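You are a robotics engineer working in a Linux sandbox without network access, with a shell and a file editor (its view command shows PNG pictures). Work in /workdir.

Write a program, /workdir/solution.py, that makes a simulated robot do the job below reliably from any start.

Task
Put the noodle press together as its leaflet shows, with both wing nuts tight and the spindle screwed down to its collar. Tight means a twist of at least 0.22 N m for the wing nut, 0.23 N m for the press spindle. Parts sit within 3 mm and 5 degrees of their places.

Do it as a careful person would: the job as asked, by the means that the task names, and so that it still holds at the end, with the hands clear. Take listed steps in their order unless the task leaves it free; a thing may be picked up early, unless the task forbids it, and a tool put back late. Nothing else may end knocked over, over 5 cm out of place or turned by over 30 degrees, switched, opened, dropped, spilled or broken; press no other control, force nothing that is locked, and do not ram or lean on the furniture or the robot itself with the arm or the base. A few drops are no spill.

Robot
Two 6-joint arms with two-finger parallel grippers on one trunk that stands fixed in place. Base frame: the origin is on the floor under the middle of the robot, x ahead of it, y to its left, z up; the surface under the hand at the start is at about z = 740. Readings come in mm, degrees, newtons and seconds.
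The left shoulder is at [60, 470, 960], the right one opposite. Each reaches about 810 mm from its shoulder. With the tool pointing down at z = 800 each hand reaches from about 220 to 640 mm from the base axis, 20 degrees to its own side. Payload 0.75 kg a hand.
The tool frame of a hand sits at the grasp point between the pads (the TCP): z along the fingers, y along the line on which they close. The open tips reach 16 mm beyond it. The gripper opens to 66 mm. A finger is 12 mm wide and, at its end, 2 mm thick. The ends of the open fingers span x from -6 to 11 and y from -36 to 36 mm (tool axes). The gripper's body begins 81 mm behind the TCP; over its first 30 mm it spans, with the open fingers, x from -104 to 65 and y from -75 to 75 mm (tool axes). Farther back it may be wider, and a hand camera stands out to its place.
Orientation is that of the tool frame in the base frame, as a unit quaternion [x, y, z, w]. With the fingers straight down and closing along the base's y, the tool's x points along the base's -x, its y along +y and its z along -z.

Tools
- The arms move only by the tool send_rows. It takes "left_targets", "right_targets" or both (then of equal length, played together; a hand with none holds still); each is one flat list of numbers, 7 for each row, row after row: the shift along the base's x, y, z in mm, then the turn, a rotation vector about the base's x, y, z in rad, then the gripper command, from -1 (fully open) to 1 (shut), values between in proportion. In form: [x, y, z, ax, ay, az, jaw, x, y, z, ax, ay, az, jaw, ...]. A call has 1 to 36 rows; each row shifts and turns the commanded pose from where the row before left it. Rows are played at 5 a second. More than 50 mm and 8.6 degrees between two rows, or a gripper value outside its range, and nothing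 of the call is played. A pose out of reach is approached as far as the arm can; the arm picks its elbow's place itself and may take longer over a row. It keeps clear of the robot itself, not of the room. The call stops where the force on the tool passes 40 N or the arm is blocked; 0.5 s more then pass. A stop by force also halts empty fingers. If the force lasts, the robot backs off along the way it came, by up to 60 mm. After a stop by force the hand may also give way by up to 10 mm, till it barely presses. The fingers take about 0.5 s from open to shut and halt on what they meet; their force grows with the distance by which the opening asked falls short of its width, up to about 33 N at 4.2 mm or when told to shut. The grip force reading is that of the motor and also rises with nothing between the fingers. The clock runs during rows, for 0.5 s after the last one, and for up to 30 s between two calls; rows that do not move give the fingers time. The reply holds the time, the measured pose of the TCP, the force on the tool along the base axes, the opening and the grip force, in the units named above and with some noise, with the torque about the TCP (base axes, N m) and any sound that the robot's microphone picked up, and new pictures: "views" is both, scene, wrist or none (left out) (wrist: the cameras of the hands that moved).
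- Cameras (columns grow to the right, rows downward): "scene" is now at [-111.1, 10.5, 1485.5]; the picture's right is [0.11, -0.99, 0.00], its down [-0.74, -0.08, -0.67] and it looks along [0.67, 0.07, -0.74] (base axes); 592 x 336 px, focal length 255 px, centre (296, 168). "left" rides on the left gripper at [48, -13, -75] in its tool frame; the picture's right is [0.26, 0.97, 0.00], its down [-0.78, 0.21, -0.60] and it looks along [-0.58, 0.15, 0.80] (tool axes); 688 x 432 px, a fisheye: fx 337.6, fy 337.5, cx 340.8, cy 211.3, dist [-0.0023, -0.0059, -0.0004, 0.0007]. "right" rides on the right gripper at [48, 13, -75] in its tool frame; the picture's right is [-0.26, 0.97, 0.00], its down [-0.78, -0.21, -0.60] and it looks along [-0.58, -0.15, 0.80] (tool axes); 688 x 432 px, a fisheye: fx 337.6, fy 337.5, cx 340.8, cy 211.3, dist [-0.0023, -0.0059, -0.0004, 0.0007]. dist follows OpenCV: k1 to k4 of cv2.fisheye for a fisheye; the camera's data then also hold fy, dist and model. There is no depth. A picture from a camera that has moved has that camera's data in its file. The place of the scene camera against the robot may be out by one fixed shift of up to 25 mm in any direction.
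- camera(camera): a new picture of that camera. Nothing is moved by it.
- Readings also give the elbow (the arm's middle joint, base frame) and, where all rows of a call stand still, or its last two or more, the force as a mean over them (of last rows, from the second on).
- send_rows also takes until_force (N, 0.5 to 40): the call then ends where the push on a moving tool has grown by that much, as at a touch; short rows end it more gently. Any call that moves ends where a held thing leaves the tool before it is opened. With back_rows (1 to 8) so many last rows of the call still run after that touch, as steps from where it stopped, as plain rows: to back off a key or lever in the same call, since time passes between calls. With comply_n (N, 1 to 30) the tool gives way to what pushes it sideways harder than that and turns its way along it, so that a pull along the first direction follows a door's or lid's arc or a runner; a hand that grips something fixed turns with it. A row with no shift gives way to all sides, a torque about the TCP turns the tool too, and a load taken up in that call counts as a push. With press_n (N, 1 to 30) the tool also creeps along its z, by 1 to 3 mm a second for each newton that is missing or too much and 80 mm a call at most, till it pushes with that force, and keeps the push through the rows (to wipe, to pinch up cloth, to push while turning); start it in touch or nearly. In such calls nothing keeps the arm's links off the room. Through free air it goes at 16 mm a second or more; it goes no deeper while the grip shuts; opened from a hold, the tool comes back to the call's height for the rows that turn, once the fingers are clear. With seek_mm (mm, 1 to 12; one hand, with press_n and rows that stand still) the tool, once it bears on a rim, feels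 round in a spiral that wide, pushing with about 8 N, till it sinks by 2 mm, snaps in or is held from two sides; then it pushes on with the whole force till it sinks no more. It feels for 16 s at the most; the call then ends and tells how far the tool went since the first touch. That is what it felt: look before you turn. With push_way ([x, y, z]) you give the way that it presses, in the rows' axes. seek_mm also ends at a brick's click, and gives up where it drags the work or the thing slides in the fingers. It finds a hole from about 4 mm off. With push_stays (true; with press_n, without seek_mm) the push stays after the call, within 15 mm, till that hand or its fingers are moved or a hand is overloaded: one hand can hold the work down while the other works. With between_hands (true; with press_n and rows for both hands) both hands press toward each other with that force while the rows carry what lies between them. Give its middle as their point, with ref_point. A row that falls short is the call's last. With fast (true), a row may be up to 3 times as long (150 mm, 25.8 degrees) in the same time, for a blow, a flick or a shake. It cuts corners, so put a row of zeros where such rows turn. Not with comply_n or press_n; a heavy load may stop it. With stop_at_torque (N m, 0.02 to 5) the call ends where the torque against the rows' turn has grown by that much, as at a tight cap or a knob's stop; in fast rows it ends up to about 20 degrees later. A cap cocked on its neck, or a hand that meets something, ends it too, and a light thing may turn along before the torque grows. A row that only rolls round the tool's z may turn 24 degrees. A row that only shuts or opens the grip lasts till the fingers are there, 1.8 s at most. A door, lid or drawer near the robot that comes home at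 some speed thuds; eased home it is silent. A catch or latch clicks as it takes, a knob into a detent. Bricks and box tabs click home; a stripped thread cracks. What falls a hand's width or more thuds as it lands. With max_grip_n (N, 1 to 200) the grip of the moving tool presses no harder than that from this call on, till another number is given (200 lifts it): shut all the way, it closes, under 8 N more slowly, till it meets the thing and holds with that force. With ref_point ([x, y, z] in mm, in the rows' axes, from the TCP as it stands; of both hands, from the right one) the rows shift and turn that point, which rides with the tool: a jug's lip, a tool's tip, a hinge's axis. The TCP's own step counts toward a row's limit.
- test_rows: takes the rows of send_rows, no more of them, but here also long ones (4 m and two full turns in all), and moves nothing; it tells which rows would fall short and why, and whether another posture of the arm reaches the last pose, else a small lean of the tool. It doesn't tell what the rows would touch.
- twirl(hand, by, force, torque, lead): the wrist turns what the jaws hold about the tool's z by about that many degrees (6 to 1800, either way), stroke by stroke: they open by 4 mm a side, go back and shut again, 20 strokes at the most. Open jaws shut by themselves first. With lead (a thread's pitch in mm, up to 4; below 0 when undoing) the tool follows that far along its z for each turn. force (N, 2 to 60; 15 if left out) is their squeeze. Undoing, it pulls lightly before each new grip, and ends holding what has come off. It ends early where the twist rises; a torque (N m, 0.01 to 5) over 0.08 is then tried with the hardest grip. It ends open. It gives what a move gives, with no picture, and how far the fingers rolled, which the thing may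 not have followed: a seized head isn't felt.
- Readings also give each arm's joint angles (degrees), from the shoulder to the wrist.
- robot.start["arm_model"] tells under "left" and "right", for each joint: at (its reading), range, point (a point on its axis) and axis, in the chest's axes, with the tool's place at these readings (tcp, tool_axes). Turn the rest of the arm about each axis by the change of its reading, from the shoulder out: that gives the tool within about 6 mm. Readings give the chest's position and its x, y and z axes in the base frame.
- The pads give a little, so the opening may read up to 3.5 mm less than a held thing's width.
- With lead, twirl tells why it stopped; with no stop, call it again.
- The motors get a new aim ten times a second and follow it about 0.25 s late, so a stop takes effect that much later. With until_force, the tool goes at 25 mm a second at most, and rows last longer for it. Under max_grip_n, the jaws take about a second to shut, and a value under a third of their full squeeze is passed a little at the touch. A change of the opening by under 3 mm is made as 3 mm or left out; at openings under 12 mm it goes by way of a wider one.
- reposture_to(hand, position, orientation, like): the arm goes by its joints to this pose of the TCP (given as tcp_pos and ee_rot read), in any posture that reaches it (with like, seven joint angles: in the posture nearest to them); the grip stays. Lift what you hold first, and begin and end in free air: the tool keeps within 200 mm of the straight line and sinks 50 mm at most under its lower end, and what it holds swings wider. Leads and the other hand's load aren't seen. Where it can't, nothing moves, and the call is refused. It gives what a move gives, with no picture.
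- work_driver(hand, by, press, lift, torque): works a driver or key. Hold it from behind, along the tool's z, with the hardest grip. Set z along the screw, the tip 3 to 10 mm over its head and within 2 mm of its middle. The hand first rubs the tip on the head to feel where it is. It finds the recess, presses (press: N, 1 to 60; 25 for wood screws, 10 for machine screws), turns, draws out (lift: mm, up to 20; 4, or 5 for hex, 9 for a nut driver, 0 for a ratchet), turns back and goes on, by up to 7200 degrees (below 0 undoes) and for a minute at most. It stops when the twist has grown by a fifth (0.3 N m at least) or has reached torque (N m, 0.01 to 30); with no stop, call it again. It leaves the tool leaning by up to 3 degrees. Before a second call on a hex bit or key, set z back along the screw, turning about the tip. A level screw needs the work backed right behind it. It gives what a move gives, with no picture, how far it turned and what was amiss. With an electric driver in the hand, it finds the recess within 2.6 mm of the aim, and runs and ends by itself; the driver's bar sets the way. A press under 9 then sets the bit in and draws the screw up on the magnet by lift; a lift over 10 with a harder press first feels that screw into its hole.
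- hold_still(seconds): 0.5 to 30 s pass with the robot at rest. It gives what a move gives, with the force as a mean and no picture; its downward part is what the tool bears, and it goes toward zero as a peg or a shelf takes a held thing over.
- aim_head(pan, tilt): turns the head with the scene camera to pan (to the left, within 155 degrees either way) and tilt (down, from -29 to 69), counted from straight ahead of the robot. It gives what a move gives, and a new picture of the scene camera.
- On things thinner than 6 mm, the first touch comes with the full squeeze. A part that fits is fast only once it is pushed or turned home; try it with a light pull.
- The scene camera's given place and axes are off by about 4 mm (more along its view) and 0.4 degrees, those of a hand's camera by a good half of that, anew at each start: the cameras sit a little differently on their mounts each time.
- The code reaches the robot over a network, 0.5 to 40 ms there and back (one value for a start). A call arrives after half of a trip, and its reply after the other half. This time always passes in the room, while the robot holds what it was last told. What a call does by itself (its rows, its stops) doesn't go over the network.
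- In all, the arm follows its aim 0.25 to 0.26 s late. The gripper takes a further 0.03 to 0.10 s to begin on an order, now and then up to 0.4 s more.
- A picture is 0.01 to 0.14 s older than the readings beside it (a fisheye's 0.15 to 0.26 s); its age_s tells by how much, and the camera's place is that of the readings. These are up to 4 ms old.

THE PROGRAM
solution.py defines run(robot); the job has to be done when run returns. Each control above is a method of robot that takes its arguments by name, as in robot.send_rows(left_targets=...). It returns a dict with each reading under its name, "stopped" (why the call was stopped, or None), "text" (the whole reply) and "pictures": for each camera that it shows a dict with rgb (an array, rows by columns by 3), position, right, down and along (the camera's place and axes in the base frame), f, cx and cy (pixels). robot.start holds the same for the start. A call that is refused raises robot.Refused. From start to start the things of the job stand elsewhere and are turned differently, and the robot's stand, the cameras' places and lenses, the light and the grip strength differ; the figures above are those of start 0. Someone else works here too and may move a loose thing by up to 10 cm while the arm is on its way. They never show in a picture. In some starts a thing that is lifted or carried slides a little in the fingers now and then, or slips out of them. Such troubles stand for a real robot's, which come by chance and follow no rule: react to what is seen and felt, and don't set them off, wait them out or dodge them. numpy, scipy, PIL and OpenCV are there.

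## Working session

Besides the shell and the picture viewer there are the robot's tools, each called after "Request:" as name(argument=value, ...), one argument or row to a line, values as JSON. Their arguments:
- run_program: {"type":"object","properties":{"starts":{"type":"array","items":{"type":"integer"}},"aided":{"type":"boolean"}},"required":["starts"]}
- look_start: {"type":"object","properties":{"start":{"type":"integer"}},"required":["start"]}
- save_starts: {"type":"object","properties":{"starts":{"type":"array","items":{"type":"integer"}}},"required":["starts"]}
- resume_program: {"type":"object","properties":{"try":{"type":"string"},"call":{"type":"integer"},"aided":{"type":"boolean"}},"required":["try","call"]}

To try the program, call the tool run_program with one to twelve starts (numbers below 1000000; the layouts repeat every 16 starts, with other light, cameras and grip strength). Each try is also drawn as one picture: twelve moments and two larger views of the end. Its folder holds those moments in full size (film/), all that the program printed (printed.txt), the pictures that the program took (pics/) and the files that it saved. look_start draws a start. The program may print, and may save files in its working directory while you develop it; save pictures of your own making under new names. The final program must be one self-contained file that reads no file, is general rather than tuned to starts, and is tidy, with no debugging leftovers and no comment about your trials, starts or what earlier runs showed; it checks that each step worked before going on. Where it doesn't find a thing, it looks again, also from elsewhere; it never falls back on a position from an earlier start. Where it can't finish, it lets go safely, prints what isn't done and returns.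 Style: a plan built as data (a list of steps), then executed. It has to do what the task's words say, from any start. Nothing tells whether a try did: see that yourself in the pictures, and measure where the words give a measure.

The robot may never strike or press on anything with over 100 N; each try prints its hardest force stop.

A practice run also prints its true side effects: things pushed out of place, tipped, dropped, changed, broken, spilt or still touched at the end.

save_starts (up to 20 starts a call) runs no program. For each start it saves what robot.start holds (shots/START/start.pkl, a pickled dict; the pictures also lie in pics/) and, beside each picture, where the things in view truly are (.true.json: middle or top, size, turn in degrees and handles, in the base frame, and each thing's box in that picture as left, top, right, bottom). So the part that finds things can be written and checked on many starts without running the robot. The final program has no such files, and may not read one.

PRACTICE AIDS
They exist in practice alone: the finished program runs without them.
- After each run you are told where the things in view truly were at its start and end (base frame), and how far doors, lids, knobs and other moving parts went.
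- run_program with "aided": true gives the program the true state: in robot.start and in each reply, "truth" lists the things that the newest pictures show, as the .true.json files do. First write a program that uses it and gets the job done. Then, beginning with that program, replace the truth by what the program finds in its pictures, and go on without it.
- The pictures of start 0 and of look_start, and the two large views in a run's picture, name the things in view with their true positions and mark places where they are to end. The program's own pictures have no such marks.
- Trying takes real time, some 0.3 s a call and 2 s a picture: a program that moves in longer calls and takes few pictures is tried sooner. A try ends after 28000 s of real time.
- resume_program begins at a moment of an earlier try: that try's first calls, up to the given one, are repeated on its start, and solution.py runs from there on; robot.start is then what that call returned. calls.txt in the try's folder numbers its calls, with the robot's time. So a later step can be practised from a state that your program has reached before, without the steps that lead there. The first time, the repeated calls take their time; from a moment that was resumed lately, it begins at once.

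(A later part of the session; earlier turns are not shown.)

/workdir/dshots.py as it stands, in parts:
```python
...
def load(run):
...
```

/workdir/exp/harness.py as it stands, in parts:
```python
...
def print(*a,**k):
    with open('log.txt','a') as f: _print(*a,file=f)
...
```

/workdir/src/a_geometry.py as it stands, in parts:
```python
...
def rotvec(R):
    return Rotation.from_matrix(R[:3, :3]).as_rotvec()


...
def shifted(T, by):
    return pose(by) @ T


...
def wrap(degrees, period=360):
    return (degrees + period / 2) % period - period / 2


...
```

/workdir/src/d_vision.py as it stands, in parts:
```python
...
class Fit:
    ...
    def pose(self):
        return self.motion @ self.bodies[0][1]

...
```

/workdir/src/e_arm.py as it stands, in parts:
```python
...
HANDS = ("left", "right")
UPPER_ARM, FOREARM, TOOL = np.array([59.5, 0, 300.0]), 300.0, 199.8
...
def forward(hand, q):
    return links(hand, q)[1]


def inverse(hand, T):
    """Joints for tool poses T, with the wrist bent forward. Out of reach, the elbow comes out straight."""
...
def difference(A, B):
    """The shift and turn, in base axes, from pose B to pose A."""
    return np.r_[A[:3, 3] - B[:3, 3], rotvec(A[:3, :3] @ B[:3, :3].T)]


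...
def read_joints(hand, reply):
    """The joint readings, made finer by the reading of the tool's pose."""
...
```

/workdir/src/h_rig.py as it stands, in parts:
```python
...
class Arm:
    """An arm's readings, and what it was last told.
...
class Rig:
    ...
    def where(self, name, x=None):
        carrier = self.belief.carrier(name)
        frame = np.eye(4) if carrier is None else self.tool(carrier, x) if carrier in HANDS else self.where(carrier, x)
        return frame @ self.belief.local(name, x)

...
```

```bash
cd /workdir && cat runs/031_start9/log.txt | sed 's/base \[.*//' | cut -c1-190
```

```text
nut right right tilt 1.9999999999999472
 #263 look right | base 0.52/30 z1.0 | nut right 0.41/76 z0.7 mid [ 456.8 -130.1  964.9] T[ 457 -130  965] y-163 t0
    settle 3.3|23 1.9|2 0.7|-0
roll -152.8 lag [0. 0. 0. 0. 0. 0.] tq -0.03 w52 tool [-0.2 -0.2 -0.4] F[10.  9.  3.] T[ 457 -130  965] y-163 t0 
0 True roll 124.8 lag [ 0.3  0.2  0.5 -1.3 -1.3  0.2] tq -0.07 w29 tool [-3.9 -0.5  4.1] F[0. 3. 1.] T[ 457 -130  965] y-19 t0 
1 True roll 124.8 lag [ 0.1  0.2  0.6 -1.3 -1.2  0.2] tq -0.06 w29 tool [-4.5  0.9  5.4] F[-4. -1. -1.] T[ 457 -130  964] y164 t0 
2 True roll 124.8 lag [ 0.9  0.2  0.6 -1.  -0.8  0.2] tq -0.07 w28 tool [ 2.3 -4.4  6.1] F[4. 2. 1.] T[ 457 -130  964] y85 t0 
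3 True roll 124.7 lag [ 0.8  0.2  0.6 -0.8 -0.5  0.3] tq -0.06 w28 tool [ 2.8 -3.4  6.5] F[8. 6. 3.] T[ 457 -130  964] y93 t0 
4 True roll 124.5 lag [ 0.8  0.2  0.7 -0.9 -1.1  0.5] tq -0.06 w28 tool [ 1.5 -4.9  7.7] F[ 1. -0. -1.] T[ 457 -130  964] y99 t0 
5 True roll 125.1 lag [ 0.8  0.3  0.8 -0.9 -0.7 -0.1] tq -0.08 w28 tool [ 2.9 -3.7  9.6] F[7. 6. 2.] T[ 457 -130  964] y102 t0 
6 True roll 124.9 lag [ 0.8  0.3  0.6 -1.  -0.7  0.1] tq -0.02 w28 tool [ 2.  -3.8  8.6] F[2. 2. 0.] T[ 457 -130  964] y100 t0 
7 True roll 124.9 lag [ 0.8  0.3  0.7 -0.9 -0.7  0.1] tq -0.06 w28 tool [ 2.6 -4.1 10.2] F[4. 4. 2.] T[ 457 -130  964] y98 t0 
8 True roll 124.7 lag [ 0.7  0.3  0.6 -0.8 -0.6  0.3] tq -0.06 w28 tool [ 2.2 -3.4  9.9] F[8. 6. 2.] T[ 457 -130  964] y100 t0 
9 True roll 125.0 lag [ 0.8  0.3  0.4 -0.7 -0.5  0. ] tq -0.07 w28 tool [ 2.6 -4.6  9.5] F[8. 7. 2.] T[ 457 -130  964] y101 t0 
10 True roll 124.4 lag [ 1.   0.4  0.5 -1.2 -0.4  0.6] tq -0.06 w28 tool [ 3.3 -4.2 11.9] F[7. 6. 3.] T[ 457 -130  964] y64 t0 
11 True roll 123.5 lag [ 0.6 -0.3  0.8 -1.4 -0.9  1.5] tq -0.07 w28 tool [ 0.1 -0.9  8. ] F[ 3.  2. -0.] T[ 457 -130  963] y-35 t0 
12 True roll 122.9 lag [ 0.7 -0.2  0.3 -1.8 -0.5  2.1] tq -0.08 w28 tool [-0.8 -0.4  7. ] F[8. 7. 0.] T[ 457 -130  963] y-35 t0 
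13 True roll 122.5 lag [ 0.8 -0.3  0.5 -2.2 -0.8  2.5] tq -0.06 w28 tool [-0.9 -1.   7.5] F[5. 4. 0.] T[ 457 -130  963] y-35 t0 
14 True roll 121.6 lag [ 1.  -0.5  1.1 -2.4 -1.1  3.4] tq -0.07 w28 tool [ 0.2 -0.5  9.1] F[7. 5. 0.] T[ 457 -130  963] y-50 t0 
15 True roll 121.2 lag [ 1.1 -0.5  0.8 -2.7 -0.8  3.8] tq -0.07 w28 tool [ 0.  -0.5  8.6] F[6. 5. 0.] T[ 457 -130  963] y-50 t0 
CHECKPOINT seated_nut_right call 354
   roll -126.9 lag [-0.1  1.4 -2.4  0.5  2.3  2.9] tq -0.08 w52 tool [-0.2 -1.5  9.6] F[ 2.  2. -1.] T[ 457 -130  963] y-50 t0 
   roll -125.7 lag [-0.1  1.3 -2.4  0.4  2.7  2.7] tq -0.06 w52 tool [ 0.8 -0.6  9.2] F[8. 8. 2.] T[ 457 -130  963] y-50 t0 
   roll -124.5 lag [-0.   1.3 -2.4  0.7  2.8  2.5] tq -0.03 w52 tool [ 1.7 -1.2  9. ] F[9. 8. 3.] T[ 457 -130  963] y-50 t0 
   roll -123.7 lag [-0.1  1.4 -2.5  0.6  2.7  2.7] tq -0.06 w52 tool [ 0.8 -1.4  9. ] F[9. 7. 1.] T[ 457 -130  963] y-50 t0 
   roll -122.5 lag [-0.   1.4 -2.5  0.6  2.5  2.5] tq -0.08 w52 tool [ 0.2 -2.   9. ] F[5. 4. 0.] T[ 457 -130  963] y-50 t0 
   roll -121.7 lag [-0.1  1.5 -2.5  0.5  2.7  2.7] tq -0.08 w52 tool [ 0.8 -1.2  9.6] F[10.  9.  2.] T[ 457 -130  963] y-50 t0 
   roll -120.5 lag [-0.1  1.5 -2.6  0.6  2.2  2.5] tq -0.06 w52 tool [-0.8 -2.6  9.5] F[ 2.  1. -3.] T[ 457 -130  963] y-50 t0 
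   roll -119.2 lag [-0.1  1.7 -2.9  0.8  2.8  2.2] tq -0.03 w52 tool [ 0.4 -2.4  9.8] F[ 2.  2. -1.] T[ 457 -130  963] y-50 t0 
   roll -118.6 lag [-0.1  1.7 -2.9  0.6  2.7  2.6] tq -0.05 w52 tool [-0.2 -2.4  9.7] F[ 4.  3. -0.] T[ 457 -130  963] y-50 t0 
   roll -117.7 lag [-0.1  1.7 -2.9  0.9  2.6  2.7] tq -0.08 w52 tool [ 0.1 -3.2  9.5] F[ 0.  0. -2.] T[ 457 -130  963] y-50 t0 
   roll -116.3 lag [-0.1  1.7 -2.9  0.9  2.7  2.3] tq -0.06 w52 tool [ 0.3 -2.8  9.6] F[8. 5. 1.] T[ 457 -130  963] y-50 t0 
   roll -115.6 lag [-0.1  1.7 -2.7  0.7  2.3  2.6] tq -0.08 w52 tool [-0.6 -3.1 11.1] F[ 1. -0. -1.] T[ 457 -130  963] y-50 t0 
   roll -114.6 lag [-0.1  1.7 -2.6  0.9  2.3  2.6] tq -0.05 w52 tool [ 0.2 -3.6 11. ] F[ 1.  1. -1.] T[ 457 -130  963] y-50 t0 
   roll -113.5 lag [-0.1  1.7 -2.7  0.9  2.2  2.5] tq -0.05 w52 tool [-0.3 -3.8 10.8] F[-2. -3. -2.] T[ 457 -130  963] y-50 t0 
   roll -112.3 lag [-0.1  1.7 -2.7  0.9  2.1  2.3] tq -0.03 w52 tool [-0.6 -3.8 10.8] F[-1. -1. -3.] T[ 457 -130  963] y-50 t0 
   roll -111.6 lag [-0.1  1.7 -2.7  0.8  2.4  2.6] tq -0.05 w52 tool [ 0.  -2.9 10.9] F[ 2.  2. -0.] T[ 457 -130  963] y-50 t0 
   roll -110.5 lag [-0.1  1.7 -2.7  1.   2.4  2.5] tq -0.06 w52 tool [ 0.5 -3.5 11. ] F[ 2.  1. -1.] T[ 457 -130  963] y-50 t0 
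   roll -109.4 lag [-0.1  1.7 -2.7  0.8  2.2  2.4] tq -0.07 w52 tool [-0.4 -3.6 10.9] F[ 0. -0. -2.] T[ 457 -130  963] y-50 t0 
   roll -108.3 lag [-0.1  1.7 -2.7  1.3  2.3  2.3] tq -0.08 w52 tool [ 0.8 -4.6 11. ] F[-1. -2. -2.] T[ 457 -130  963] y-50 t0 
   roll -107.6 lag [-0.1  1.7 -2.7  1.   2.   2.6] tq -0.10 w52 tool [-0.7 -4.3 10.9] F[-4. -4. -3.] T[ 457 -130  963] y-50 t0 
   roll -106.0 lag [-0.1  1.7 -2.6  1.3  1.9  2. ] tq -0.08 w52 tool [-0.  -5.3 11.2] F[-3. -2. -3.] T[ 457 -130  963] y-50 t0 
   roll -105.2 lag [-0.1  1.7 -2.6  1.3  2.1  2.2] tq -0.08 w52 tool [ 0.4 -4.8 11.2] F[ 1.  0. -1.] T[ 457 -130  963] y-50 t0 
   roll -104.3 lag [-0.1  1.7 -2.6  1.3  2.4  2.3] tq -0.05 w52 tool [ 1.  -4.1 11.3] F[ 5.  3. -0.] T[ 457 -130  963] y-50 t0 
   roll -103.5 lag [-0.1  1.7 -2.4  1.2  1.8  2.5] tq -0.08 w52 tool [ 0.  -5.1 12.1] F[-6. -4. -3.] T[ 457 -130  963] y-50 t0 
   roll -102.2 lag [-0.1  1.7 -2.4  1.2  1.6  2.2] tq -0.06 w52 tool [-0.4 -5.4 12.1] F[-5. -4. -4.] T[ 457 -130  963] y-50 t0 
   roll -101.4 lag [-0.1  1.7 -2.4  1.2  1.9  2.4] tq -0.08 w52 tool [ 0.3 -4.6 12.2] F[ 1.  2. -1.] T[ 457 -130  963] y-50 t0 
   roll -100.1 lag [-0.1  1.7 -2.4  1.4  1.7  2.1] tq -0.07 w52 tool [ 0.2 -5.7 12.2] F[-0. -0. -2.] T[ 457 -130  963] y-50 t0 
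   roll -99.0 lag [-0.1  1.7 -2.4  1.5  2.   2. ] tq -0.04 w52 tool [ 1.3 -4.9 12.1] F[4. 3. 2.] T[ 457 -130  963] y-50 t0 
   roll -98.0 lag [-0.1  1.7 -2.4  1.5  1.7  2. ] tq -0.01 w52 tool [ 0.3 -5.8 12.1] F[-2. -3. -3.] T[ 457 -130  963] y-50 t0 
   roll -97.0 lag [-0.1  1.7 -2.4  1.5  1.8  2. ] tq -0.10 w52 tool [ 0.7 -5.5 12.5] F[-2. -3. -2.] T[ 457 -130  963] y-50 t0 
   roll -96.3 lag [-0.1  1.7 -2.4  1.2  1.6  2.3] tq -0.10 w52 tool [-0.4 -5.  12.5] F[-6. -5. -4.] T[ 457 -130  963] y-50 t0 
   roll -95.3 lag [-0.1  1.7 -2.4  1.4  1.8  2.3] tq -0.10 w52 tool [ 0.7 -5.3 12.6] F[ 0.  0. -1.] T[ 457 -130  963] y-50 t0 
   roll -94.3 lag [-0.1  1.7 -2.3  1.5  1.5  2.3] tq -0.07 w52 tool [ 0.2 -6.  12.8] F[-5. -5. -4.] T[ 457 -130  963] y-50 t0 
   roll -93.1 lag [-0.1  1.7 -2.3  1.5  1.5  2.1] tq -0.07 w52 tool [ 0.3 -6.2 12.8] F[-5. -4. -4.] T[ 457 -130  963] y-50 t0 
   roll -92.1 lag [-0.1  1.7 -2.3  1.6  1.6  2.1] tq -0.08 w52 tool [ 0.8 -6.3 12.6] F[-2. -1. -1.] T[ 457 -130  963] y-50 t0 
   roll -91.2 lag [-0.1  1.7 -2.3  1.4  1.6  2.2] tq -0.06 w52 tool [ 0.2 -5.5 12.6] F[-4. -4. -3.] T[ 457 -130  963] y-50 t0 
   roll -90.2 lag [-0.1  1.7 -2.3  1.4  1.3  2.2] tq -0.07 w52 tool [-0.5 -6.1 12.9] F[-6. -5. -4.] T[ 457 -130  963] y-50 t0 
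   roll -89.2 lag [-0.1  1.7 -2.3  1.6  1.4  2.2] tq -0.07 w52 tool [ 0.4 -6.7 12.9] F[-4. -5. -3.] T[ 457 -130  963] y-50 t0 
   roll -88.1 lag [-0.1  1.7 -1.8  1.4  1.   2.1] tq -0.07 w52 tool [ 0.3 -6.  15.7] F[-7. -7. -4.] T[ 457 -130  963] y-50 t0 
   roll -87.2 lag [-0.1  1.7 -1.8  1.5  1.1  2.2] tq -0.07 w52 tool [ 0.5 -5.8 15.8] F[-6. -4. -2.] T[ 457 -130  963] y-50 t0 
off roll -107.1 lag [0. 0. 0. 0. 0. 0.] tq 0.10 w52 tool [ 1.1 -3.1 61.8] F[-9. -8. -6.] T[ 457 -130  963] y-50 t0 
 #398 look right | base 0.64/91 z0.6 | nut right 0.12/19 z1.7 NO mid [ 456.9 -130.1  955. ] T[ 457 -130  963] y-50 t0
CHECKPOINT tight_nut_right call 398
nut left left tilt 17.999999999999986
 #402 look left | base 0.38/21 z1.2 NO | nut left 0.24/46 z1.3 NO mid [457.1  10.5 965.1] T[457  10 965] y10 t0
    settle 6.5|22 3.8|-1 1.3|-1
roll -50.7 lag [0. 0. 0. 0. 0. 0.] tq -0.08 w52 tool [-0.2 -0.2  0.5] F[ 10. -11.   2.] T[457  10 965] y10 t0 
0 True roll 125.1 lag [ 0.2  1.7 -3.   0.2  2.1 -0.1] tq -0.09 w28 tool [-4.4 -0.3  1.8] F[-6.  4. -4.] T[457  10 965] y-118 t0 
1 True roll 124.9 lag [-0.2  1.5 -3.   0.   2.2  0.1] tq -0.09 w28 tool [-0.1  2.9  0.7] F[-2.  2. -3.] T[457  10 965] y-127 t0 
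2 True roll 125.2 lag [-0.1  1.6 -2.9 -0.2  2.3 -0.2] tq -0.08 w28 tool [0.3 2.5 2.9] F[ 0. -0. -3.] T[457  10 965] y-143 t0 
3 True roll 125.0 lag [-0.2  1.6 -3.3 -0.1  2.5  0. ] tq -0.05 w28 tool [0.4 3.1 1.5] F[-0. -0. -3.] T[457  10 965] y-143 t0 
4 True roll 125.1 lag [-0.2  1.6 -3.1  0.1  2.7 -0.1] tq -0.07 w28 tool [0.7 2.  2.7] F[ 5. -7. -0.] T[457  10 965] y-143 t0 
5 True roll 125.3 lag [-0.2  1.7 -3.4  0.1  2.7 -0.3] tq -0.06 w28 tool [0.3 2.2 3.1] F[ 5. -6.  0.] T[457  10 965] y-148 t0 
6 True roll 124.9 lag [-0.3  1.5 -2.8 -0.2  2.5  0.1] tq -0.09 w28 tool [1.8 2.6 4.7] F[ 5. -6. -1.] T[457  10 965] y-151 t0 
7 True roll 125.2 lag [-0.3  1.7 -3.3 -0.   2.6 -0.2] tq -0.07 w28 tool [1.1 3.8 4.2] F[-1.  1. -3.] T[457  10 965] y-151 t0 
8 True roll 125.1 lag [-0.3  1.6 -3.1  0.1  2.6 -0.1] tq -0.06 w28 tool [1.  2.6 5. ] F[ 5. -7. -0.] T[457  10 965] y-131 t0 
9 True roll 125.0 lag [-0.3  1.5 -3.  -0.   2.7  0. ] tq -0.07 w28 tool [1.6 2.1 6.1] F[ 7. -8.  1.] T[457  10 965] y-149 t0 
10 True roll 125.3 lag [-0.3  1.5 -2.6  0.2  2.3 -0.3] tq -0.10 w28 tool [1.5 2.1 8.8] F[ 5. -8.  3.] T[457  10 965] y-144 t0 
11 True roll 125.5 lag [-0.3  1.6 -2.3 -0.1  1.8 -0.5] tq -0.03 w28 tool [ 1.7  3.3 12.1] F[ 0.  1. -1.] T[457  10 965] y-146 t0 
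12 True roll 125.7 lag [-0.5  1.7 -2.2  0.1  1.6 -0.7] tq -0.06 w28 tool [ 1.8  4.3 13.3] F[-4.  4. -3.] T[457  10 965] y-146 t0 
13 True roll 125.9 lag [-0.4  1.8 -2.1  0.   1.7 -0.9] tq -0.08 w28 tool [ 2.1  3.7 15.6] F[-0.  0. -2.] T[457  10 965] y-143 t0 
14 True roll 125.9 lag [-0.5  1.9 -1.6  0.2  0.9 -0.9] tq -0.08 w28 tool [ 1.1  4.3 20. ] F[-4.  3. -1.] T[457  10 965] y-136 t0 
15 True roll 126.3 lag [-0.5  1.8 -1.3  0.3  1.  -1.3] tq -0.10 w28 tool [ 2.1  3.6 21.7] F[ 0. -2.  1.] T[457  10 965] y-133 t0 
CHECKPOINT seated_nut_left call 493
   roll -123.3 lag [-0.5  1.8 -2.  -0.4  1.3 -0.7] tq -0.04 w52 tool [ 3.5  6.2 18.5] F[-1.  1. -1.] T[457  10 965] y-127 t0 
   roll -122.2 lag [-0.6  1.8 -2.  -0.4  1.3 -0.8] tq -0.10 w52 tool [ 3.6  6.2 18.5] F[-1.  1. -1.] T[457  10 965] y-127 t0 
   roll -121.2 lag [-0.6  1.8 -2.  -0.4  1.2 -0.8] tq -0.05 w52 tool [ 3.5  6.3 18.4] F[-0.  0. -0.] T[457  10 965] y-127 t0 
   roll -120.2 lag [-0.6  1.8 -2.  -0.4  1.3 -0.8] tq -0.09 w52 tool [ 3.5  6.2 18.5] F[-2.  0. -1.] T[457  10 965] y-127 t0 
   roll -119.2 lag [-0.5  1.8 -1.8 -0.4  1.3 -0.8] tq -0.04 w52 tool [ 3.6  5.6 19.4] F[-7.  8. -3.] T[457  10 965] y-127 t0 
   roll -118.1 lag [-0.5  1.8 -1.8 -0.4  1.5 -0.9] tq -0.09 w52 tool [ 4.2  5.1 19.7] F[ 2. -2.  1.] T[457  10 965] y-127 t0 
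   roll -117.0 lag [-0.5  1.8 -1.6 -0.3  0.7 -1. ] tq -0.07 w52 tool [ 2.5  6.4 20.2] F[-7.  7. -3.] T[457  10 965] y-127 t0 
   roll -116.5 lag [-0.5  1.8 -1.6 -0.3  0.8 -0.5] tq -0.10 w52 tool [ 2.8  6.4 20.2] F[-6.  7. -1.] T[457  10 965] y-127 t0 
   roll -115.3 lag [-0.5  1.8 -1.6 -0.4  1.1 -0.7] tq -0.10 w52 tool [ 3.8  5.5 20.8] F[-1.  0. -1.] T[457  10 965] y-127 t0 
   roll -114.1 lag [-0.5  1.8 -2.1 -0.4  1.8 -0.9] tq -0.09 w52 tool [ 4.1  4.8 18.2] F[ 6. -6.  1.] T[457  10 965] y-127 t0 
   roll -113.1 lag [-0.5  1.8 -1.8 -0.5  1.2 -0.9] tq -0.02 w52 tool [ 3.7  6.2 19. ] F[-5.  7. -2.] T[457  10 965] y-127 t0 
   roll -112.1 lag [-0.5  1.8 -1.7 -0.4  0.9 -0.9] tq -0.08 w52 tool [ 3.4  6.3 19.9] F[-5.  6. -2.] T[457  10 965] y-127 t0 
   roll -111.4 lag [-0.5  1.8 -1.6 -0.6  1.  -0.6] tq -0.09 w52 tool [ 3.8  6.4 19.9] F[-3.  5. -1.] T[457  10 965] y-127 t0 
   roll -110.4 lag [-0.5  1.8 -1.6 -0.6  1.2 -0.6] tq -0.07 w52 tool [ 4.3  5.9 20.4] F[-2.  3. -1.] T[457  10 965] y-127 t0 
   roll -109.5 lag [-0.5  1.8 -1.9 -0.5  1.7 -0.5] tq -0.09 w52 tool [ 4.7  5.2 19.1] F[ 2. -3.  1.] T[457  10 965] y-127 t0 
   roll -108.3 lag [-0.5  1.8 -1.9 -0.6  1.5 -0.7] tq -0.07 w52 tool [ 4.5  5.8 18.9] F[ 4. -5.  1.] T[457  10 965] y-127 t0 
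   roll -107.4 lag [-0.5  1.8 -2.  -0.5  1.9 -0.6] tq -0.09 w52 tool [ 5.   4.8 18.9] F[ 5. -5.  2.] T[457  10 965] y-127 t0 
   roll -106.4 lag [-0.5  1.8 -1.8 -0.5  1.1 -0.6] tq -0.05 w52 tool [ 3.3  6.4 18.9] F[-5.  5. -2.] T[457  10 965] y-127 t0 
   roll -105.3 lag [-0.5  1.8 -1.9 -0.5  1.6 -0.7] tq -0.06 w52 tool [ 4.2  5.2 18.9] F[ 1. -2. -0.] T[457  10 965] y-127 t0 
   roll -104.3 lag [-0.5  1.8 -2.4 -0.4  2.1 -0.7] tq -0.07 w52 tool [ 4.3  4.9 16.3] F[ 4. -5.  1.] T[457  10 965] y-127 t0 
   roll -103.2 lag [-0.5  1.8 -2.4 -0.4  2.  -0.8] tq -0.10 w52 tool [ 4.   5.1 16.3] F[ 5. -4.  2.] T[457  10 965] y-127 t0 
   roll -102.2 lag [-0.5  1.8 -2.4 -0.4  2.  -0.8] tq -0.09 w52 tool [ 4.   5.  16.3] F[ 0. -1. -1.] T[457  10 965] y-127 t0 
   roll -101.1 lag [-0.5  1.8 -2.4 -0.4  2.  -0.9] tq -0.05 w52 tool [ 4.   5.1 16.3] F[ 1. -0. -1.] T[457  10 965] y-127 t0 
   roll -100.1 lag [-0.5  1.8 -2.4 -0.4  2.  -0.9] tq -0.08 w52 tool [ 4.   5.1 16.3] F[ 4. -4.  1.] T[457  10 965] y-127 t0 
   roll -98.9 lag [-0.5  1.8 -2.4 -0.4  1.9 -1.1] tq -0.07 w52 tool [ 3.9  5.3 16.2] F[-0.  0. -1.] T[457  10 965] y-127 t0 
   roll -98.5 lag [-0.5  1.8 -2.4 -0.5  1.9 -0.5] tq -0.12 w52 tool [ 4.3  5.8 16.2] F[-1.  0. -2.] T[457  10 965] y-127 t0 
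   roll -97.2 lag [-0.5  1.8 -2.4 -0.5  1.8 -0.8] tq -0.05 w52 tool [ 4.   6.1 16.1] F[-1.  2. -2.] T[457  10 965] y-127 t0 
   roll -96.3 lag [-0.5  1.8 -2.4 -0.5  1.8 -0.7] tq -0.05 w52 tool [ 4.   6.2 16. ] F[-2.  4. -2.] T[457  10 965] y-127 t0 
   roll -95.4 lag [-0.5  1.8 -2.2 -0.5  1.5 -0.6] tq -0.11 w52 tool [ 3.6  6.3 17. ] F[-4.  6. -2.] T[457  10 965] y-127 t0 
   roll -94.3 lag [-0.5  1.8 -2.2 -0.3  2.  -0.7] tq -0.06 w52 tool [ 4.3  4.6 17.6] F[ 3. -3.  1.] T[457  10 965] y-127 t0 
   roll -93.1 lag [-0.5  1.8 -2.2 -0.2  2.  -0.9] tq -0.08 w52 tool [ 4.2  4.1 17.6] F[ 5. -6.  3.] T[457  10 965] y-127 t0 
   roll -92.0 lag [-0.5  1.8 -2.  -0.5  1.4 -1. ] tq -0.08 w52 tool [ 3.9  5.9 18.4] F[-6.  6. -3.] T[457  10 965] y-127 t0 
   roll -91.6 lag [-0.5  1.8 -1.9 -0.5  1.5 -0.4] tq -0.14 w52 tool [ 4.2  5.7 18.5] F[1. 0. 0.] T[457  10 965] y-127 t0 
   roll -90.1 lag [-0.5  1.8 -1.9 -0.5  1.6 -0.9] tq -0.07 w52 tool [ 4.5  5.5 18.8] F[ 3. -3.  1.] T[457  10 965] y-127 t0 
   roll -89.1 lag [-0.5  1.8 -2.  -0.2  1.4 -0.9] tq -0.07 w52 tool [ 3.   5.4 18.3] F[-6.  5. -2.] T[457  10 965] y-127 t0 
   roll -88.2 lag [-0.5  1.8 -1.8 -0.3  1.3 -0.8] tq -0.09 w52 tool [ 3.4  5.3 19.3] F[-0.  0.  1.] T[457  10 965] y-127 t0 
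   roll -87.1 lag [-0.5  1.8 -1.8 -0.3  1.3 -0.9] tq -0.07 w52 tool [ 3.4  5.3 19.3] F[-2.  2. -1.] T[457  10 965] y-127 t0 
   roll -86.1 lag [-0.5  1.8 -1.8 -0.3  1.5 -0.9] tq -0.06 w52 tool [ 3.7  4.8 19.5] F[ 1. -2.  1.] T[457  10 965] y-127 t0 
   roll -85.0 lag [-0.5  1.8 -2.  -0.3  1.9 -1. ] tq -0.08 w52 tool [ 4.2  4.3 18.6] F[ 6. -6.  2.] T[457  10 965] y-127 t0 
   roll -84.1 lag [-0.5  1.8 -2.3 -0.2  2.2 -0.9] tq -0.08 w52 tool [ 4.   4.1 16.8] F[ 4. -5.  2.] T[457  10 965] y-127 t0 
off roll -97.4 lag [0. 0. 0. 0. 0. 0.] tq -0.00 w52 tool [ 5.5  4.4 67.7] F[-9. 10. -4.] T[457  10 965] y-127 t0 
 #537 look left | base 0.47/36 z0.6 | nut left 0.24/35 z1.5 NO mid [457.1  10.4 955.2] T[457  10 965] y-127 t0
CHECKPOINT tight_nut_left call 537
spindle right tilt 14.0
 #540 look right | base 0.11/3 z0.4 NO | spindle 0.77/84 z1.2 mid [457.  -59.8 955.8] T[456 -59 956] y44 t0
    settle 9.7|26 4.8|1 1.4|0
roll 3.3 lag [0. 0. 0. 0. 0. 0.] tq -0.00 w44 tool [-0.  -1.5  0. ] F[10. 11.  3.] T[456 -59 956] y44 t0 
0 True roll 122.3 lag [ 1.   1.7 -3.4 -3.3  3.5  2.7] tq -0.12 w44 tool [-0.5 -0.5 -0.6] F[ 3.  3. -0.] T[457 -59 956] y-31 t1 
1 True roll 125.3 lag [-0.4 -1.4 -0.1  0.2  0.4 -0.3] tq -0.11 w44 tool [ -1.9   3.6 -14.8] F[ 4.  4. -0.] T[456 -60 955] y145 t0 
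2 True roll 124.3 lag [ 0.9  0.5  0.3 -0.7 -0.3  0.7] tq -0.20 w44 tool [ 4.6 -4.7  6.9] F[-3. -4.  0.] T[458 -59 956] y151 t3 
3 True roll 125.3 lag [ 0.5  1.1  0.8  0.6 -0.8 -0.3] tq -0.15 w44 tool [ 4.8 -5.6 15.2] F[6. 2. 8.] T[459 -59 955] y-25 t5 
4 True roll 124.1 lag [-0.3 -1.4  0.2 -0.2  0.1  0.9] tq -0.11 w44 tool [ -1.9   3.9 -12.5] F[10. 10.  3.] T[456 -59 954] y146 t0 
5 True roll 124.8 lag [ 0.5 -0.1  1.3  0.5 -1.   0.2] tq -0.16 w44 tool [ 5.5 -4.4  5.9] F[6. 5. 2.] T[458 -59 953] y-29 t3 
6 True roll 125.1 lag [ 0.6  1.3  0.3  0.6 -0.3 -0.1] tq -0.14 w44 tool [ 5.3 -6.2 14.7] F[6. 3. 9.] T[458 -59 953] y156 t5 
7 True roll 123.3 lag [-0.2 -2.   1.1 -0.3 -0.4  1.7] tq -0.11 w44 tool [  0.    3.9 -13.5] F[9. 8. 2.] T[457 -59 951] y-33 t0 
8 True roll 124.1 lag [ 0.5  0.4  0.3  0.3 -0.1  0.9] tq -0.15 w44 tool [ 4.4 -3.9  5.6] F[8. 7. 4.] T[458 -59 951] y152 t3 
 #627 send_rows STOPPED stopped in row 12 (right hand): the torque grew by the amount asked; the commanded pose is now the measured one []
9 False roll 43.2 lag [0. 0. 0. 0. 0. 0.] tq -0.08 w45 tool [ 2.6  1.7 -3.1] F[4. 4. 0.] T[457 -59 950] y53 t1 
CHECKPOINT seated_spindle call 627
   roll 43.7 lag [ 0.   0.   0.  -0.   0.   0.5] tq -0.43 w45 tool [ 2.8  1.5 -3.1] F[ 0. -1.  0.] T[457 -59 950] y53 t0 
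   roll 44.3 lag [ 0.   0.  -0.  -0.  -0.   0.9] tq -0.44 w45 tool [ 2.7  1.5 -3.1] F[-4. -5. -2.] T[457 -59 950] y53 t1 
   roll 45.5 lag [ 0.   0.  -0.  -0.   0.1  0.8] tq -0.48 w45 tool [ 3.1  1.6 -3. ] F[ 1. -1.  2.] T[457 -59 950] y52 t0 
   roll 46.4 lag [0.  0.  0.  0.  0.  0.8] tq -0.52 w45 tool [ 2.9  1.5 -3. ] F[-1. -3.  1.] T[457 -59 950] y51 t0 
   roll 47.5 lag [ 0.  -0.  -0.   0.1  0.1  0.7] tq -0.53 w45 tool [ 3.2  1.6 -3.1] F[3. 2. 2.] T[457 -59 950] y50 t0 
   roll 48.5 lag [ 0.   0.  -0.   0.1  0.1  0.7] tq -0.49 w45 tool [ 3.2  1.5 -3.1] F[3. 1. 3.] T[457 -59 950] y49 t0 
   roll 49.8 lag [-0.   0.2 -0.4  0.2  0.5  0.4] tq -0.46 w45 tool [ 3.3  1.5 -3.1] F[4. 4. 4.] T[457 -59 950] y48 t0 
   roll 50.6 lag [-0.   0.2 -0.4  0.2  0.5  0.6] tq -0.53 w45 tool [ 3.2  1.5 -3.2] F[4. 2. 2.] T[457 -59 950] y47 t0 
   roll 51.7 lag [-0.   0.2 -0.4  0.2  0.4  0.5] tq -0.50 w45 tool [ 3.1  1.3 -3.2] F[ 0. -1.  2.] T[457 -59 950] y46 t0 
   roll 52.8 lag [ 0.   0.2 -0.5  0.2  0.6  0.4] tq -0.52 w46 tool [ 3.4  1.5 -3.4] F[8. 9. 6.] T[457 -59 950] y45 t0 
   roll 53.9 lag [ 0.   0.3 -0.6  0.2  0.7  0.3] tq -0.51 w46 tool [ 3.4  1.5 -3.3] F[3. 4. 3.] T[457 -59 950] y44 t0 
   roll 54.2 lag [-0.   0.4 -0.8  0.3  0.8  1. ] tq -0.81 w46 tool [ 3.3  1.3 -3.3] F[-2. -4.  0.] T[457 -59 950] y44 t0 
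   roll 54.2 lag [-0.   0.4 -0.8  0.3  0.8  2. ] tq -1.34 w46 tool [ 3.2  1.4 -3.3] F[7. 3. 5.] T[457 -59 950] y44 t0 
   roll 54.3 lag [-0.1  0.4 -0.8  0.4  0.8  2.9] tq -1.92 w46 tool [ 3.2  1.4 -3.3] F[5. 0. 2.] T[457 -59 950] y44 t0 
   roll 54.4 lag [-0.1  0.4 -0.9  0.5  0.9  3.8] tq -2.47 w46 tool [ 3.2  1.4 -3.4] F[11.  5.  6.] T[457 -59 950] y44 t0 
 #643 send_rows STOPPED stopped in row 4 (right hand): the held thing left the tool; the commanded pose is now the measured one []
off roll 45.8 lag [0. 0. 0. 0. 0. 0.] tq -0.02 w44 tool [ 0.6 -1.  44.3] F[-10. -11.  -5.] T[457 -59 950] y44 t0 
 #646 look right | base 0.24/14 z0.4 NO | spindle 0.67/115 z1.3 mid [457.  -59.8 948.6] T[457 -59 950] y44 t0
CHECKPOINT tight_spindle call 646
real time 1743 s, calls 646
```

```bash
cd /workdir
cat > t4.py <<'E'
exec(open('/workdir/dshots.py').read())
np.set_printoptions(precision=2,suppress=True,linewidth=200)
L=pickle.load(open('runs/031_start9/log.pkl','rb'))
import sys
h,a,b=sys.argv[1],int(sys.argv[2]),int(sys.argv[3])
def rd(r): return pose(r[h+'_tcp_pos'],Rotation.from_quat(r[h+'_ee_rot']).as_matrix())
C=None
for n,nm,ar,r in L:
    if not a<=n<=b or h+'_targets' not in ar: continue
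    rows=np.array(ar[h+'_targets']).reshape(-1,7)
    if C is None: C=[rd(r) for _ in range(3)]; continue
    for k,dec in enumerate((12,4,3)):
        for row in rows: C[k]=pose(C[k][:3,3]+np.round(row[:3],dec-2),Rotation.from_rotvec(np.round(row[3:6],dec)).as_matrix()@C[k][:3,:3])
    q=read_joints(h,r)
    print(n,len(rows),list(ar)[1:],'%.0f'%np.degrees(q[5]),*['%s'%(difference(c,rd(r))*[1,1,1,57.3,57.3,57.3]).round(1) for c in C])
print(rows[:3]); print(r['text'])
E
python3 t4.py right 268 354 | awk 'NR<16 || NR%3==0' | cut -c1-200
```

```text
269 1 [] 125 [-1.9 -0.4 -0.3 -0.3  0.4 -0. ] [-1.9 -0.4 -0.3 -0.3  0.4 -0. ] [-1.9 -0.4 -0.3 -0.3  0.4 -0. ]
270 32 [] -125 [-4.6  2.3  3.2  3.7 -1.   1.2] [-4.6  2.3  3.2  3.7 -1.   1.2] [-4.6  2.3  3.2  3.7 -0.8  1.1]
271 2 [] -125 [-4.8  2.7  3.2  3.9 -0.9  1. ] [-4.8  2.7  3.2  3.8 -0.9  1. ] [-4.8  2.7  3.2  3.9 -0.7  0.9]
272 32 ['stop_at_torque'] 125 [ 0.5 -1.4 -0.6 -0.2  0.2 -0.3] [ 0.5 -1.4 -0.6 -0.2  0.1 -0.3] [ 0.5 -1.4 -0.6 -0.2  0.1 -0.3]
273 1 [] 125 [-2.9  0.1 -0.8 -0.3  0.6  0.2] [-2.9  0.1 -0.8 -0.3  0.5  0.2] [-2.9  0.1 -0.8 -0.3  0.5  0.2]
274 32 [] -125 [-5.7  2.7  2.   3.5 -0.8  1.3] [-5.7  2.7  2.   3.5 -0.9  1.3] [-5.7  2.7  2.   3.5 -0.6  1.2]
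275 2 [] -125 [-5.7  2.7  2.   3.5 -0.8  1.1] [-5.7  2.7  2.   3.5 -0.9  1.1] [-5.7  2.7  2.   3.5 -0.6  1. ]
276 32 ['stop_at_torque'] 125 [-6.2  3.9 -0.8 -0.2  0.6  0.6] [-6.2  3.9 -0.8 -0.2  0.6  0.6] [-6.2  3.9 -0.8 -0.3  0.5  0.6]
277 1 [] 125 [-6.5  3.6 -0.8 -0.2  0.8  0.6] [-6.5  3.6 -0.8 -0.2  0.8  0.6] [-6.5  3.6 -0.8 -0.3  0.7  0.5]
278 32 [] -125 [-5.1  4.2  2.4  3.9 -1.2  1.2] [-5.1  4.2  2.4  3.9 -1.3  1.2] [-5.1  4.2  2.4  3.8 -1.   1.1]
279 2 [] -125 [-6.1  5.   2.2  3.8 -1.1  1.3] [-6.1  5.   2.2  3.8 -1.1  1.3] [-6.1  5.   2.2  3.7 -0.8  1.2]
280 32 ['stop_at_torque'] 125 [-6.7  2.8 -0.6 -0.2  1.   0.4] [-6.7  2.8 -0.6 -0.2  0.9  0.4] [-6.7  2.8 -0.6 -0.4  0.8  0.4]
281 1 [] 125 [-4.5  3.6  0.1 -0.   0.3  0.6] [-4.5  3.6  0.1 -0.   0.3  0.6] [-4.5  3.6  0.1 -0.2  0.2  0.6]
282 32 [] -125 [-5.4  3.8  2.5  3.7 -1.1  1.3] [-5.4  3.8  2.5  3.7 -1.1  1.3] [-5.4  3.8  2.5  3.6 -0.8  1.2]
283 2 [] -125 [-6.4  4.9  2.5  3.8 -1.   1.3] [-6.4  4.9  2.5  3.8 -1.   1.3] [-6.4  4.9  2.5  3.7 -0.7  1.2]
286 32 [] -125 [-6.4  3.4  2.4  3.5 -1.   1.4] [-6.4  3.4  2.4  3.4 -1.   1.4] [-6.4  3.4  2.4  3.3 -0.6  1.3]
289 1 [] 125 [-5.9  4.  -2.  -0.1  0.7  0.8] [-5.9  4.  -2.  -0.1  0.6  0.8] [-5.9  4.  -2.  -0.4  0.4  0.8]
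292 32 ['stop_at_torque'] 125 [-5.9  3.2 -0.8 -0.3  0.7  0.6] [-5.9  3.2 -0.8 -0.3  0.6  0.6] [-5.9  3.2 -0.8 -0.6  0.4  0.6]
295 2 [] -125 [-6.7  4.6  2.1  3.7 -0.9  1.3] [-6.7  4.6  2.1  3.6 -0.9  1.3] [-6.7  4.6  2.1  3.5 -0.4  1.2]
298 32 [] -125 [-7.4  3.5  1.   3.5 -0.6  1.3] [-7.4  3.5  1.   3.4 -0.6  1.3] [-7.4  3.5  1.   3.2 -0.   1.2]
301 1 [] 125 [-5.5  3.5  2.7  0.   0.7  0.6] [-5.5  3.5  2.7  0.   0.6  0.6] [-5.5  3.5  2.7 -0.3  0.3  0.6]
304 32 ['stop_at_torque'] 125 [-6.6  4.   0.1  0.   0.9  0.6] [-6.6  4.   0.1  0.   0.8  0.6] [-6.6  4.   0.1 -0.4  0.4  0.6]
307 2 [] -125 [-6.8  4.8  1.9  3.7 -0.8  1.5] [-6.8  4.8  1.9  3.6 -0.7  1.6] [-6.8  4.8  1.9  3.4 -0.1  1.5]
310 34 ['stop_at_torque'] 27 [-4.7  3.3 -4.4 -0.8 -2.7 -0.1] [-4.7  3.3 -4.4 -0.8 -2.7  0.2] [-4.7  3.3 -4.4  1.8 -2.6  0.2]
313 1 [] 124 [-5.7  5.2 -1.4 -0.3  0.6  0.4] [-5.7  5.2 -1.4 -0.3  0.4  0.9] [-5.7  5.2 -1.4  0.6 -1.   0.7]
316 34 ['stop_at_torque'] -74 [-6.2  4.1 -2.1  3.  -2.5  0.1] [-6.2  4.1 -2.1  2.9 -2.4  0.7] [-6.2  4.1 -2.1  2.1 -0.3  0.3]
319 33 ['stop_at_torque'] 76 [-1.9  0.6 -0.6 -1.3 -1.7 -0.9] [-1.9  0.6 -0.6 -1.3 -1.8 -0. ] [-1.9  0.6 -0.6  2.5 -2.6 -0.3]
322 32 [] -126 [-5.6  2.5  3.8  3.6 -0.6  0.3] [-5.6  2.5  3.8  3.4 -0.6  1.2] [-5.6  2.5  3.8  0.3 -1.7  0.5]
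325 34 ['stop_at_torque'] -24 [-4.1  3.5 -4.7  1.5 -3.4 -0.8] [-4.1  3.5 -4.7  1.4 -3.4  0.4] [-4.1  3.5 -4.7  2.4  1.1 -0.1]
328 33 ['stop_at_torque'] 123 [-3.1 -0.1  4.7 -0.5 -0.1 -1.6] [-3.1 -0.1  4.7 -0.6 -0.2 -0.2] [-3.1 -0.1  4.7  3.  -3.8 -0.8]
331 2 [] -127 [-5.4  2.2  4.5  3.6  0.  -0.5] [-5.4  2.2  4.5  3.3 -0.   0.9] [-5.4  2.2  4.5 -1.2 -2.  -0.2]
334 34 ['stop_at_torque'] 26 [-3.1 -0.1 -3.3 -0.3 -3.5 -1.9] [-3.1 -0.1 -3.3 -0.4 -3.4 -0.2] [-3.1 -0.1 -3.3  4.9  1.  -0.7]
337 1 [] 123 [-3.2  1.   4.9 -0.5 -0.6 -1.7] [-3.2  1.   4.9 -0.6 -0.7  0.1] [-3.2  1.   4.9  4.4 -5.4 -0.5]
340 34 ['stop_at_torque'] -76 [-5.1  5.9 -4.2  3.9 -1.6 -1.2] [-5.1  5.9 -4.2  3.7 -1.6  0.8] [-5.1  5.9 -4.2 -1.9  2.2 -0.6]
343 33 ['stop_at_torque'] 74 [-3.   0.1 -0.8 -1.2 -2.4 -2.3] [-3.   0.1 -0.8 -1.2 -2.4 -0.1] [-3.   0.1 -0.8  7.7 -2.4 -0.7]
346 32 [] -127 [-4.8  0.5  4.1  3.3  0.6 -1.6] [-4.8  0.5  4.1  3.   0.5  0.8] [-4.8  0.5  4.1 -4.3 -3.3 -1. ]
349 34 ['stop_at_torque'] -26 [-3.2  4.3 -3.2  2.9 -3.7 -2.4] [-3.2  4.3 -3.2  2.7 -3.6  0.2] [-3.2  4.3 -3.2  1.9  5.6 -1.1]
352 33 ['stop_at_torque'] 121 [-3.9  0.   5.  -1.  -0.9 -2.9] [-3.9  0.   5.  -1.2 -1.  -0.1] [-3.9  0.   5.   6.6 -7.7 -1.1]
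[[ 0.    0.    0.   -0.01 -0.    0.08 -0.58]
clock: 2291.4
left_contact_force: [-0.4, 0.8, 0.6]
left_gripper_width: 52.1
left_elbow: [-12.0, 483.0, 1256.8]
right_contact_force: [-9.4, -10.9, -5.2]
right_gripper_width: 43.7
right_elbow: [223.1, -292.1, 1148.0]
chest axes: [[1.0, 0.0, 0.0], [0.0, 1.0, 0.0], [0.0, 0.0, 1.0]]
```

```bash
cd /workdir && cat > t5.py <<'E'
exec(open('/workdir/dshots.py').read())
from scipy.optimize import least_squares
np.set_printoptions(precision=2,suppress=True,linewidth=200)
def rd(r,h): return pose(r[h+'_tcp_pos'],Rotation.from_quat(r[h+'_ee_rot']).as_matrix())
DATA=[]
import os
for st in (9,10,7,3,11,15,14,13):
  L=pickle.load(open('runs/028_start%d/log.pkl'%st,'rb'))
  if st==9: L=L[:160]+pickle.load(open('runs/030_start9/log.pkl','rb'))
  S=pickle.load(open('shots/%d/start.pkl'%st,'rb'))
  for h in HANDS:
    C=rd(S,h); C0=C.copy(); rec=[]; qc=inverse(h,C); side=np.zeros(6)
    for n,nm,ar,r in L:
        if h+'_targets' not in ar: continue
        if r['stopped'] or 'press_n' in ar or 'out of reach' in r['text']: break
        for row in np.array(ar[h+'_targets']).reshape(-1,7):
            C=pose(C[:3,3]+row[:3],Rotation.from_rotvec(np.round(row[3:6],4)).as_matrix()@C[:3,:3]); q=inverse(h,C); side=np.where(np.abs(q-qc)>0.002,np.sign(q-qc),side); qc=np.where(np.abs(q-qc)>0.002,q,qc)
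        if len(ar[h+'_targets'])>70: rec.append((C,read_joints(h,r),side.copy(),r[h+'_grasp_force']>5))
    if len(rec)>7: DATA.append((st,h,C0,rec))
def sag(h,q):
    tools=forward(h,q+1e-4*np.eye(7,6)); tip,wrist=(10*(z[:6]-z[6]) for z in (tools[:,2,3],tools[:,2,3]-TOOL*tools[:,2,2]))
    px=tools[:,2,0]; py=tools[:,2,1]
    return tip,wrist,1e4*(px[:6]-px[6]),1e4*(py[:6]-py[6])
pre=[[sag(h,q) for _,q,_,_ in rec] for st,h,C0,rec in DATA]
def res(p,out=False):
    R=[]
    for i,(st,h,C0,rec) in enumerate(DATA):
        o=p[18+6*i:24+6*i]; D_=pose(R=Rotation.from_rotvec(o[3:]).as_matrix())
        Q=inverse(h,np.array([shifted(C@D_,o[:3]*100) for C,_,_,_ in rec]))
        for qc,(C,q,side,held),(tip,wrist,px,py) in zip(Q,rec,pre[i]):
            tq=np.array([0,p[0],p[1],0,0,0])*wrist+p[2]*(tip-wrist)+p[3]*px+p[4]*py*(1 if h=='right' else -1)+0.5*held*tip
            e=qc-q-tq/Arm.STIFFNESS-(np.radians(p[6:12])+np.radians([0,p[5],0,0,0,0])*np.abs(wrist))*side
            R.append(np.degrees(wrap(e,2*np.pi)))
    return np.array(R) if out else np.ravel(R)
p0=np.r_[13.1,7.3,0.8,0,0,1.5,np.degrees(Arm.PLAY),np.zeros(6+6*len(DATA))]
s=least_squares(res,p0,loss='soft_l1',f_scale=0.2,x_scale=np.r_[np.ones(18),np.full(6*len(DATA),0.01)])
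print(s.x[:12]); r=res(s.x,True); print('rms',np.sqrt((r**2).mean(0)),'mad',np.median(np.abs(r),0),len(r))
DOWN=np.diag([-1.,1,-1])
for i,(st,h,C0,rec) in enumerate(DATA):
    o=s.x[18+6*i:24+6*i]; Ct=C0[:3,:3]@Rotation.from_rotvec(o[3:]).as_matrix()
    print(st,h,len(rec),'shift',o[:3]*100,'pos',C0[:3,3]+o[:3]*100,'delta',np.degrees(o[3:]),'read vs down',np.degrees(rotvec(DOWN.T@C0[:3,:3])),'cmd vs down',np.degrees(rotvec(DOWN.T@Ct)))
E
time python3 t5.py
```

```text
[11.64  8.78  0.44 -0.    0.    1.86  0.28 -0.16  0.44  0.15  0.08  0.3 ]
rms [0.13 0.23 0.28 0.27 0.22 0.27] mad [0.08 0.13 0.16 0.16 0.15 0.16] 251
9 left 35 shift [0.55 0.01 8.35] pos [ 260.95  128.11 1097.55] delta [ 0.95 -0.61  0.11] read vs down [-1.03  0.46  0.11] cmd vs down [-0.08 -0.15  0.23]
9 right 39 shift [1.15 0.74 8.9 ] pos [ 327.05 -134.56 1002.8 ] delta [-1.05 -0.64 -0.23] read vs down [ 1.03  0.69 -0.11] cmd vs down [-0.02  0.06 -0.34]
10 left 14 shift [-0.    0.25  8.74] pos [ 264.1   119.15 1075.74] delta [ 1.15 -0.39  0.13] read vs down [-1.15  0.57  0.34] cmd vs down [0.01 0.19 0.47]
10 right 21 shift [ 0.72 -0.67  7.01] pos [ 329.92 -713.87 1057.51] delta [ 0.76 -0.71 -0.07] read vs down [-1.03  1.15  0.23] cmd vs down [-0.27  0.44  0.15]
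7 left 15 shift [ 1.5  -1.53  7.72] pos [ 359.    214.47 1003.62] delta [ 0.83 -0.96  0.05] read vs down [-0.92  0.92  0.23] cmd vs down [-0.08 -0.04  0.28]
7 right 16 shift [ 0.54 -1.38  9.9 ] pos [ 418.44 -765.38 1003.  ] delta [ 1.01 -1.02  0.05] read vs down [-0.8   1.03  0.23] cmd vs down [0.21 0.02 0.27]
3 left 15 shift [ 0.57 -1.02  8.85] pos [ 371.17  191.48 1018.65] delta [ 0.91 -1.06  0.08] read vs down [-0.92  1.03  0.23] cmd vs down [-0.01 -0.03  0.31]
3 right 12 shift [ 0.62  0.6  10.68] pos [ 337.12 -102.5  1035.58] delta [-1.18 -0.79  0.01] read vs down [ 1.15  0.69 -0.34] cmd vs down [-0.04 -0.1  -0.33]
11 left 20 shift [-0.28  0.28  7.39] pos [ 395.62  348.98 1082.19] delta [ 0.32 -1.01 -0.05] read vs down [-0.46  1.26  0.11] cmd vs down [-0.13  0.25  0.07]
11 right 18 shift [ 0.35  0.84 13.17] pos [350.95  -3.86 983.87] delta [-1.44 -0.85  0.15] read vs down [ 1.26  0.8  -0.46] cmd vs down [-0.18 -0.04 -0.3 ]
15 left 27 shift [ 0.84 -1.43  6.39] pos [ 345.34  312.67 1014.09] delta [ 0.44 -1.04  0.01] read vs down [-0.57  1.03  0.23] cmd vs down [-0.13 -0.01  0.25]
15 right 19 shift [ 0.06  0.97 13.41] pos [350.46  -6.03 984.31] delta [-1.31 -0.84  0.05] read vs down [ 1.15  0.8  -0.57] cmd vs down [-0.17 -0.03 -0.52]
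real	0m17.737s
user	0m19.114s
sys	0m0.252s
```

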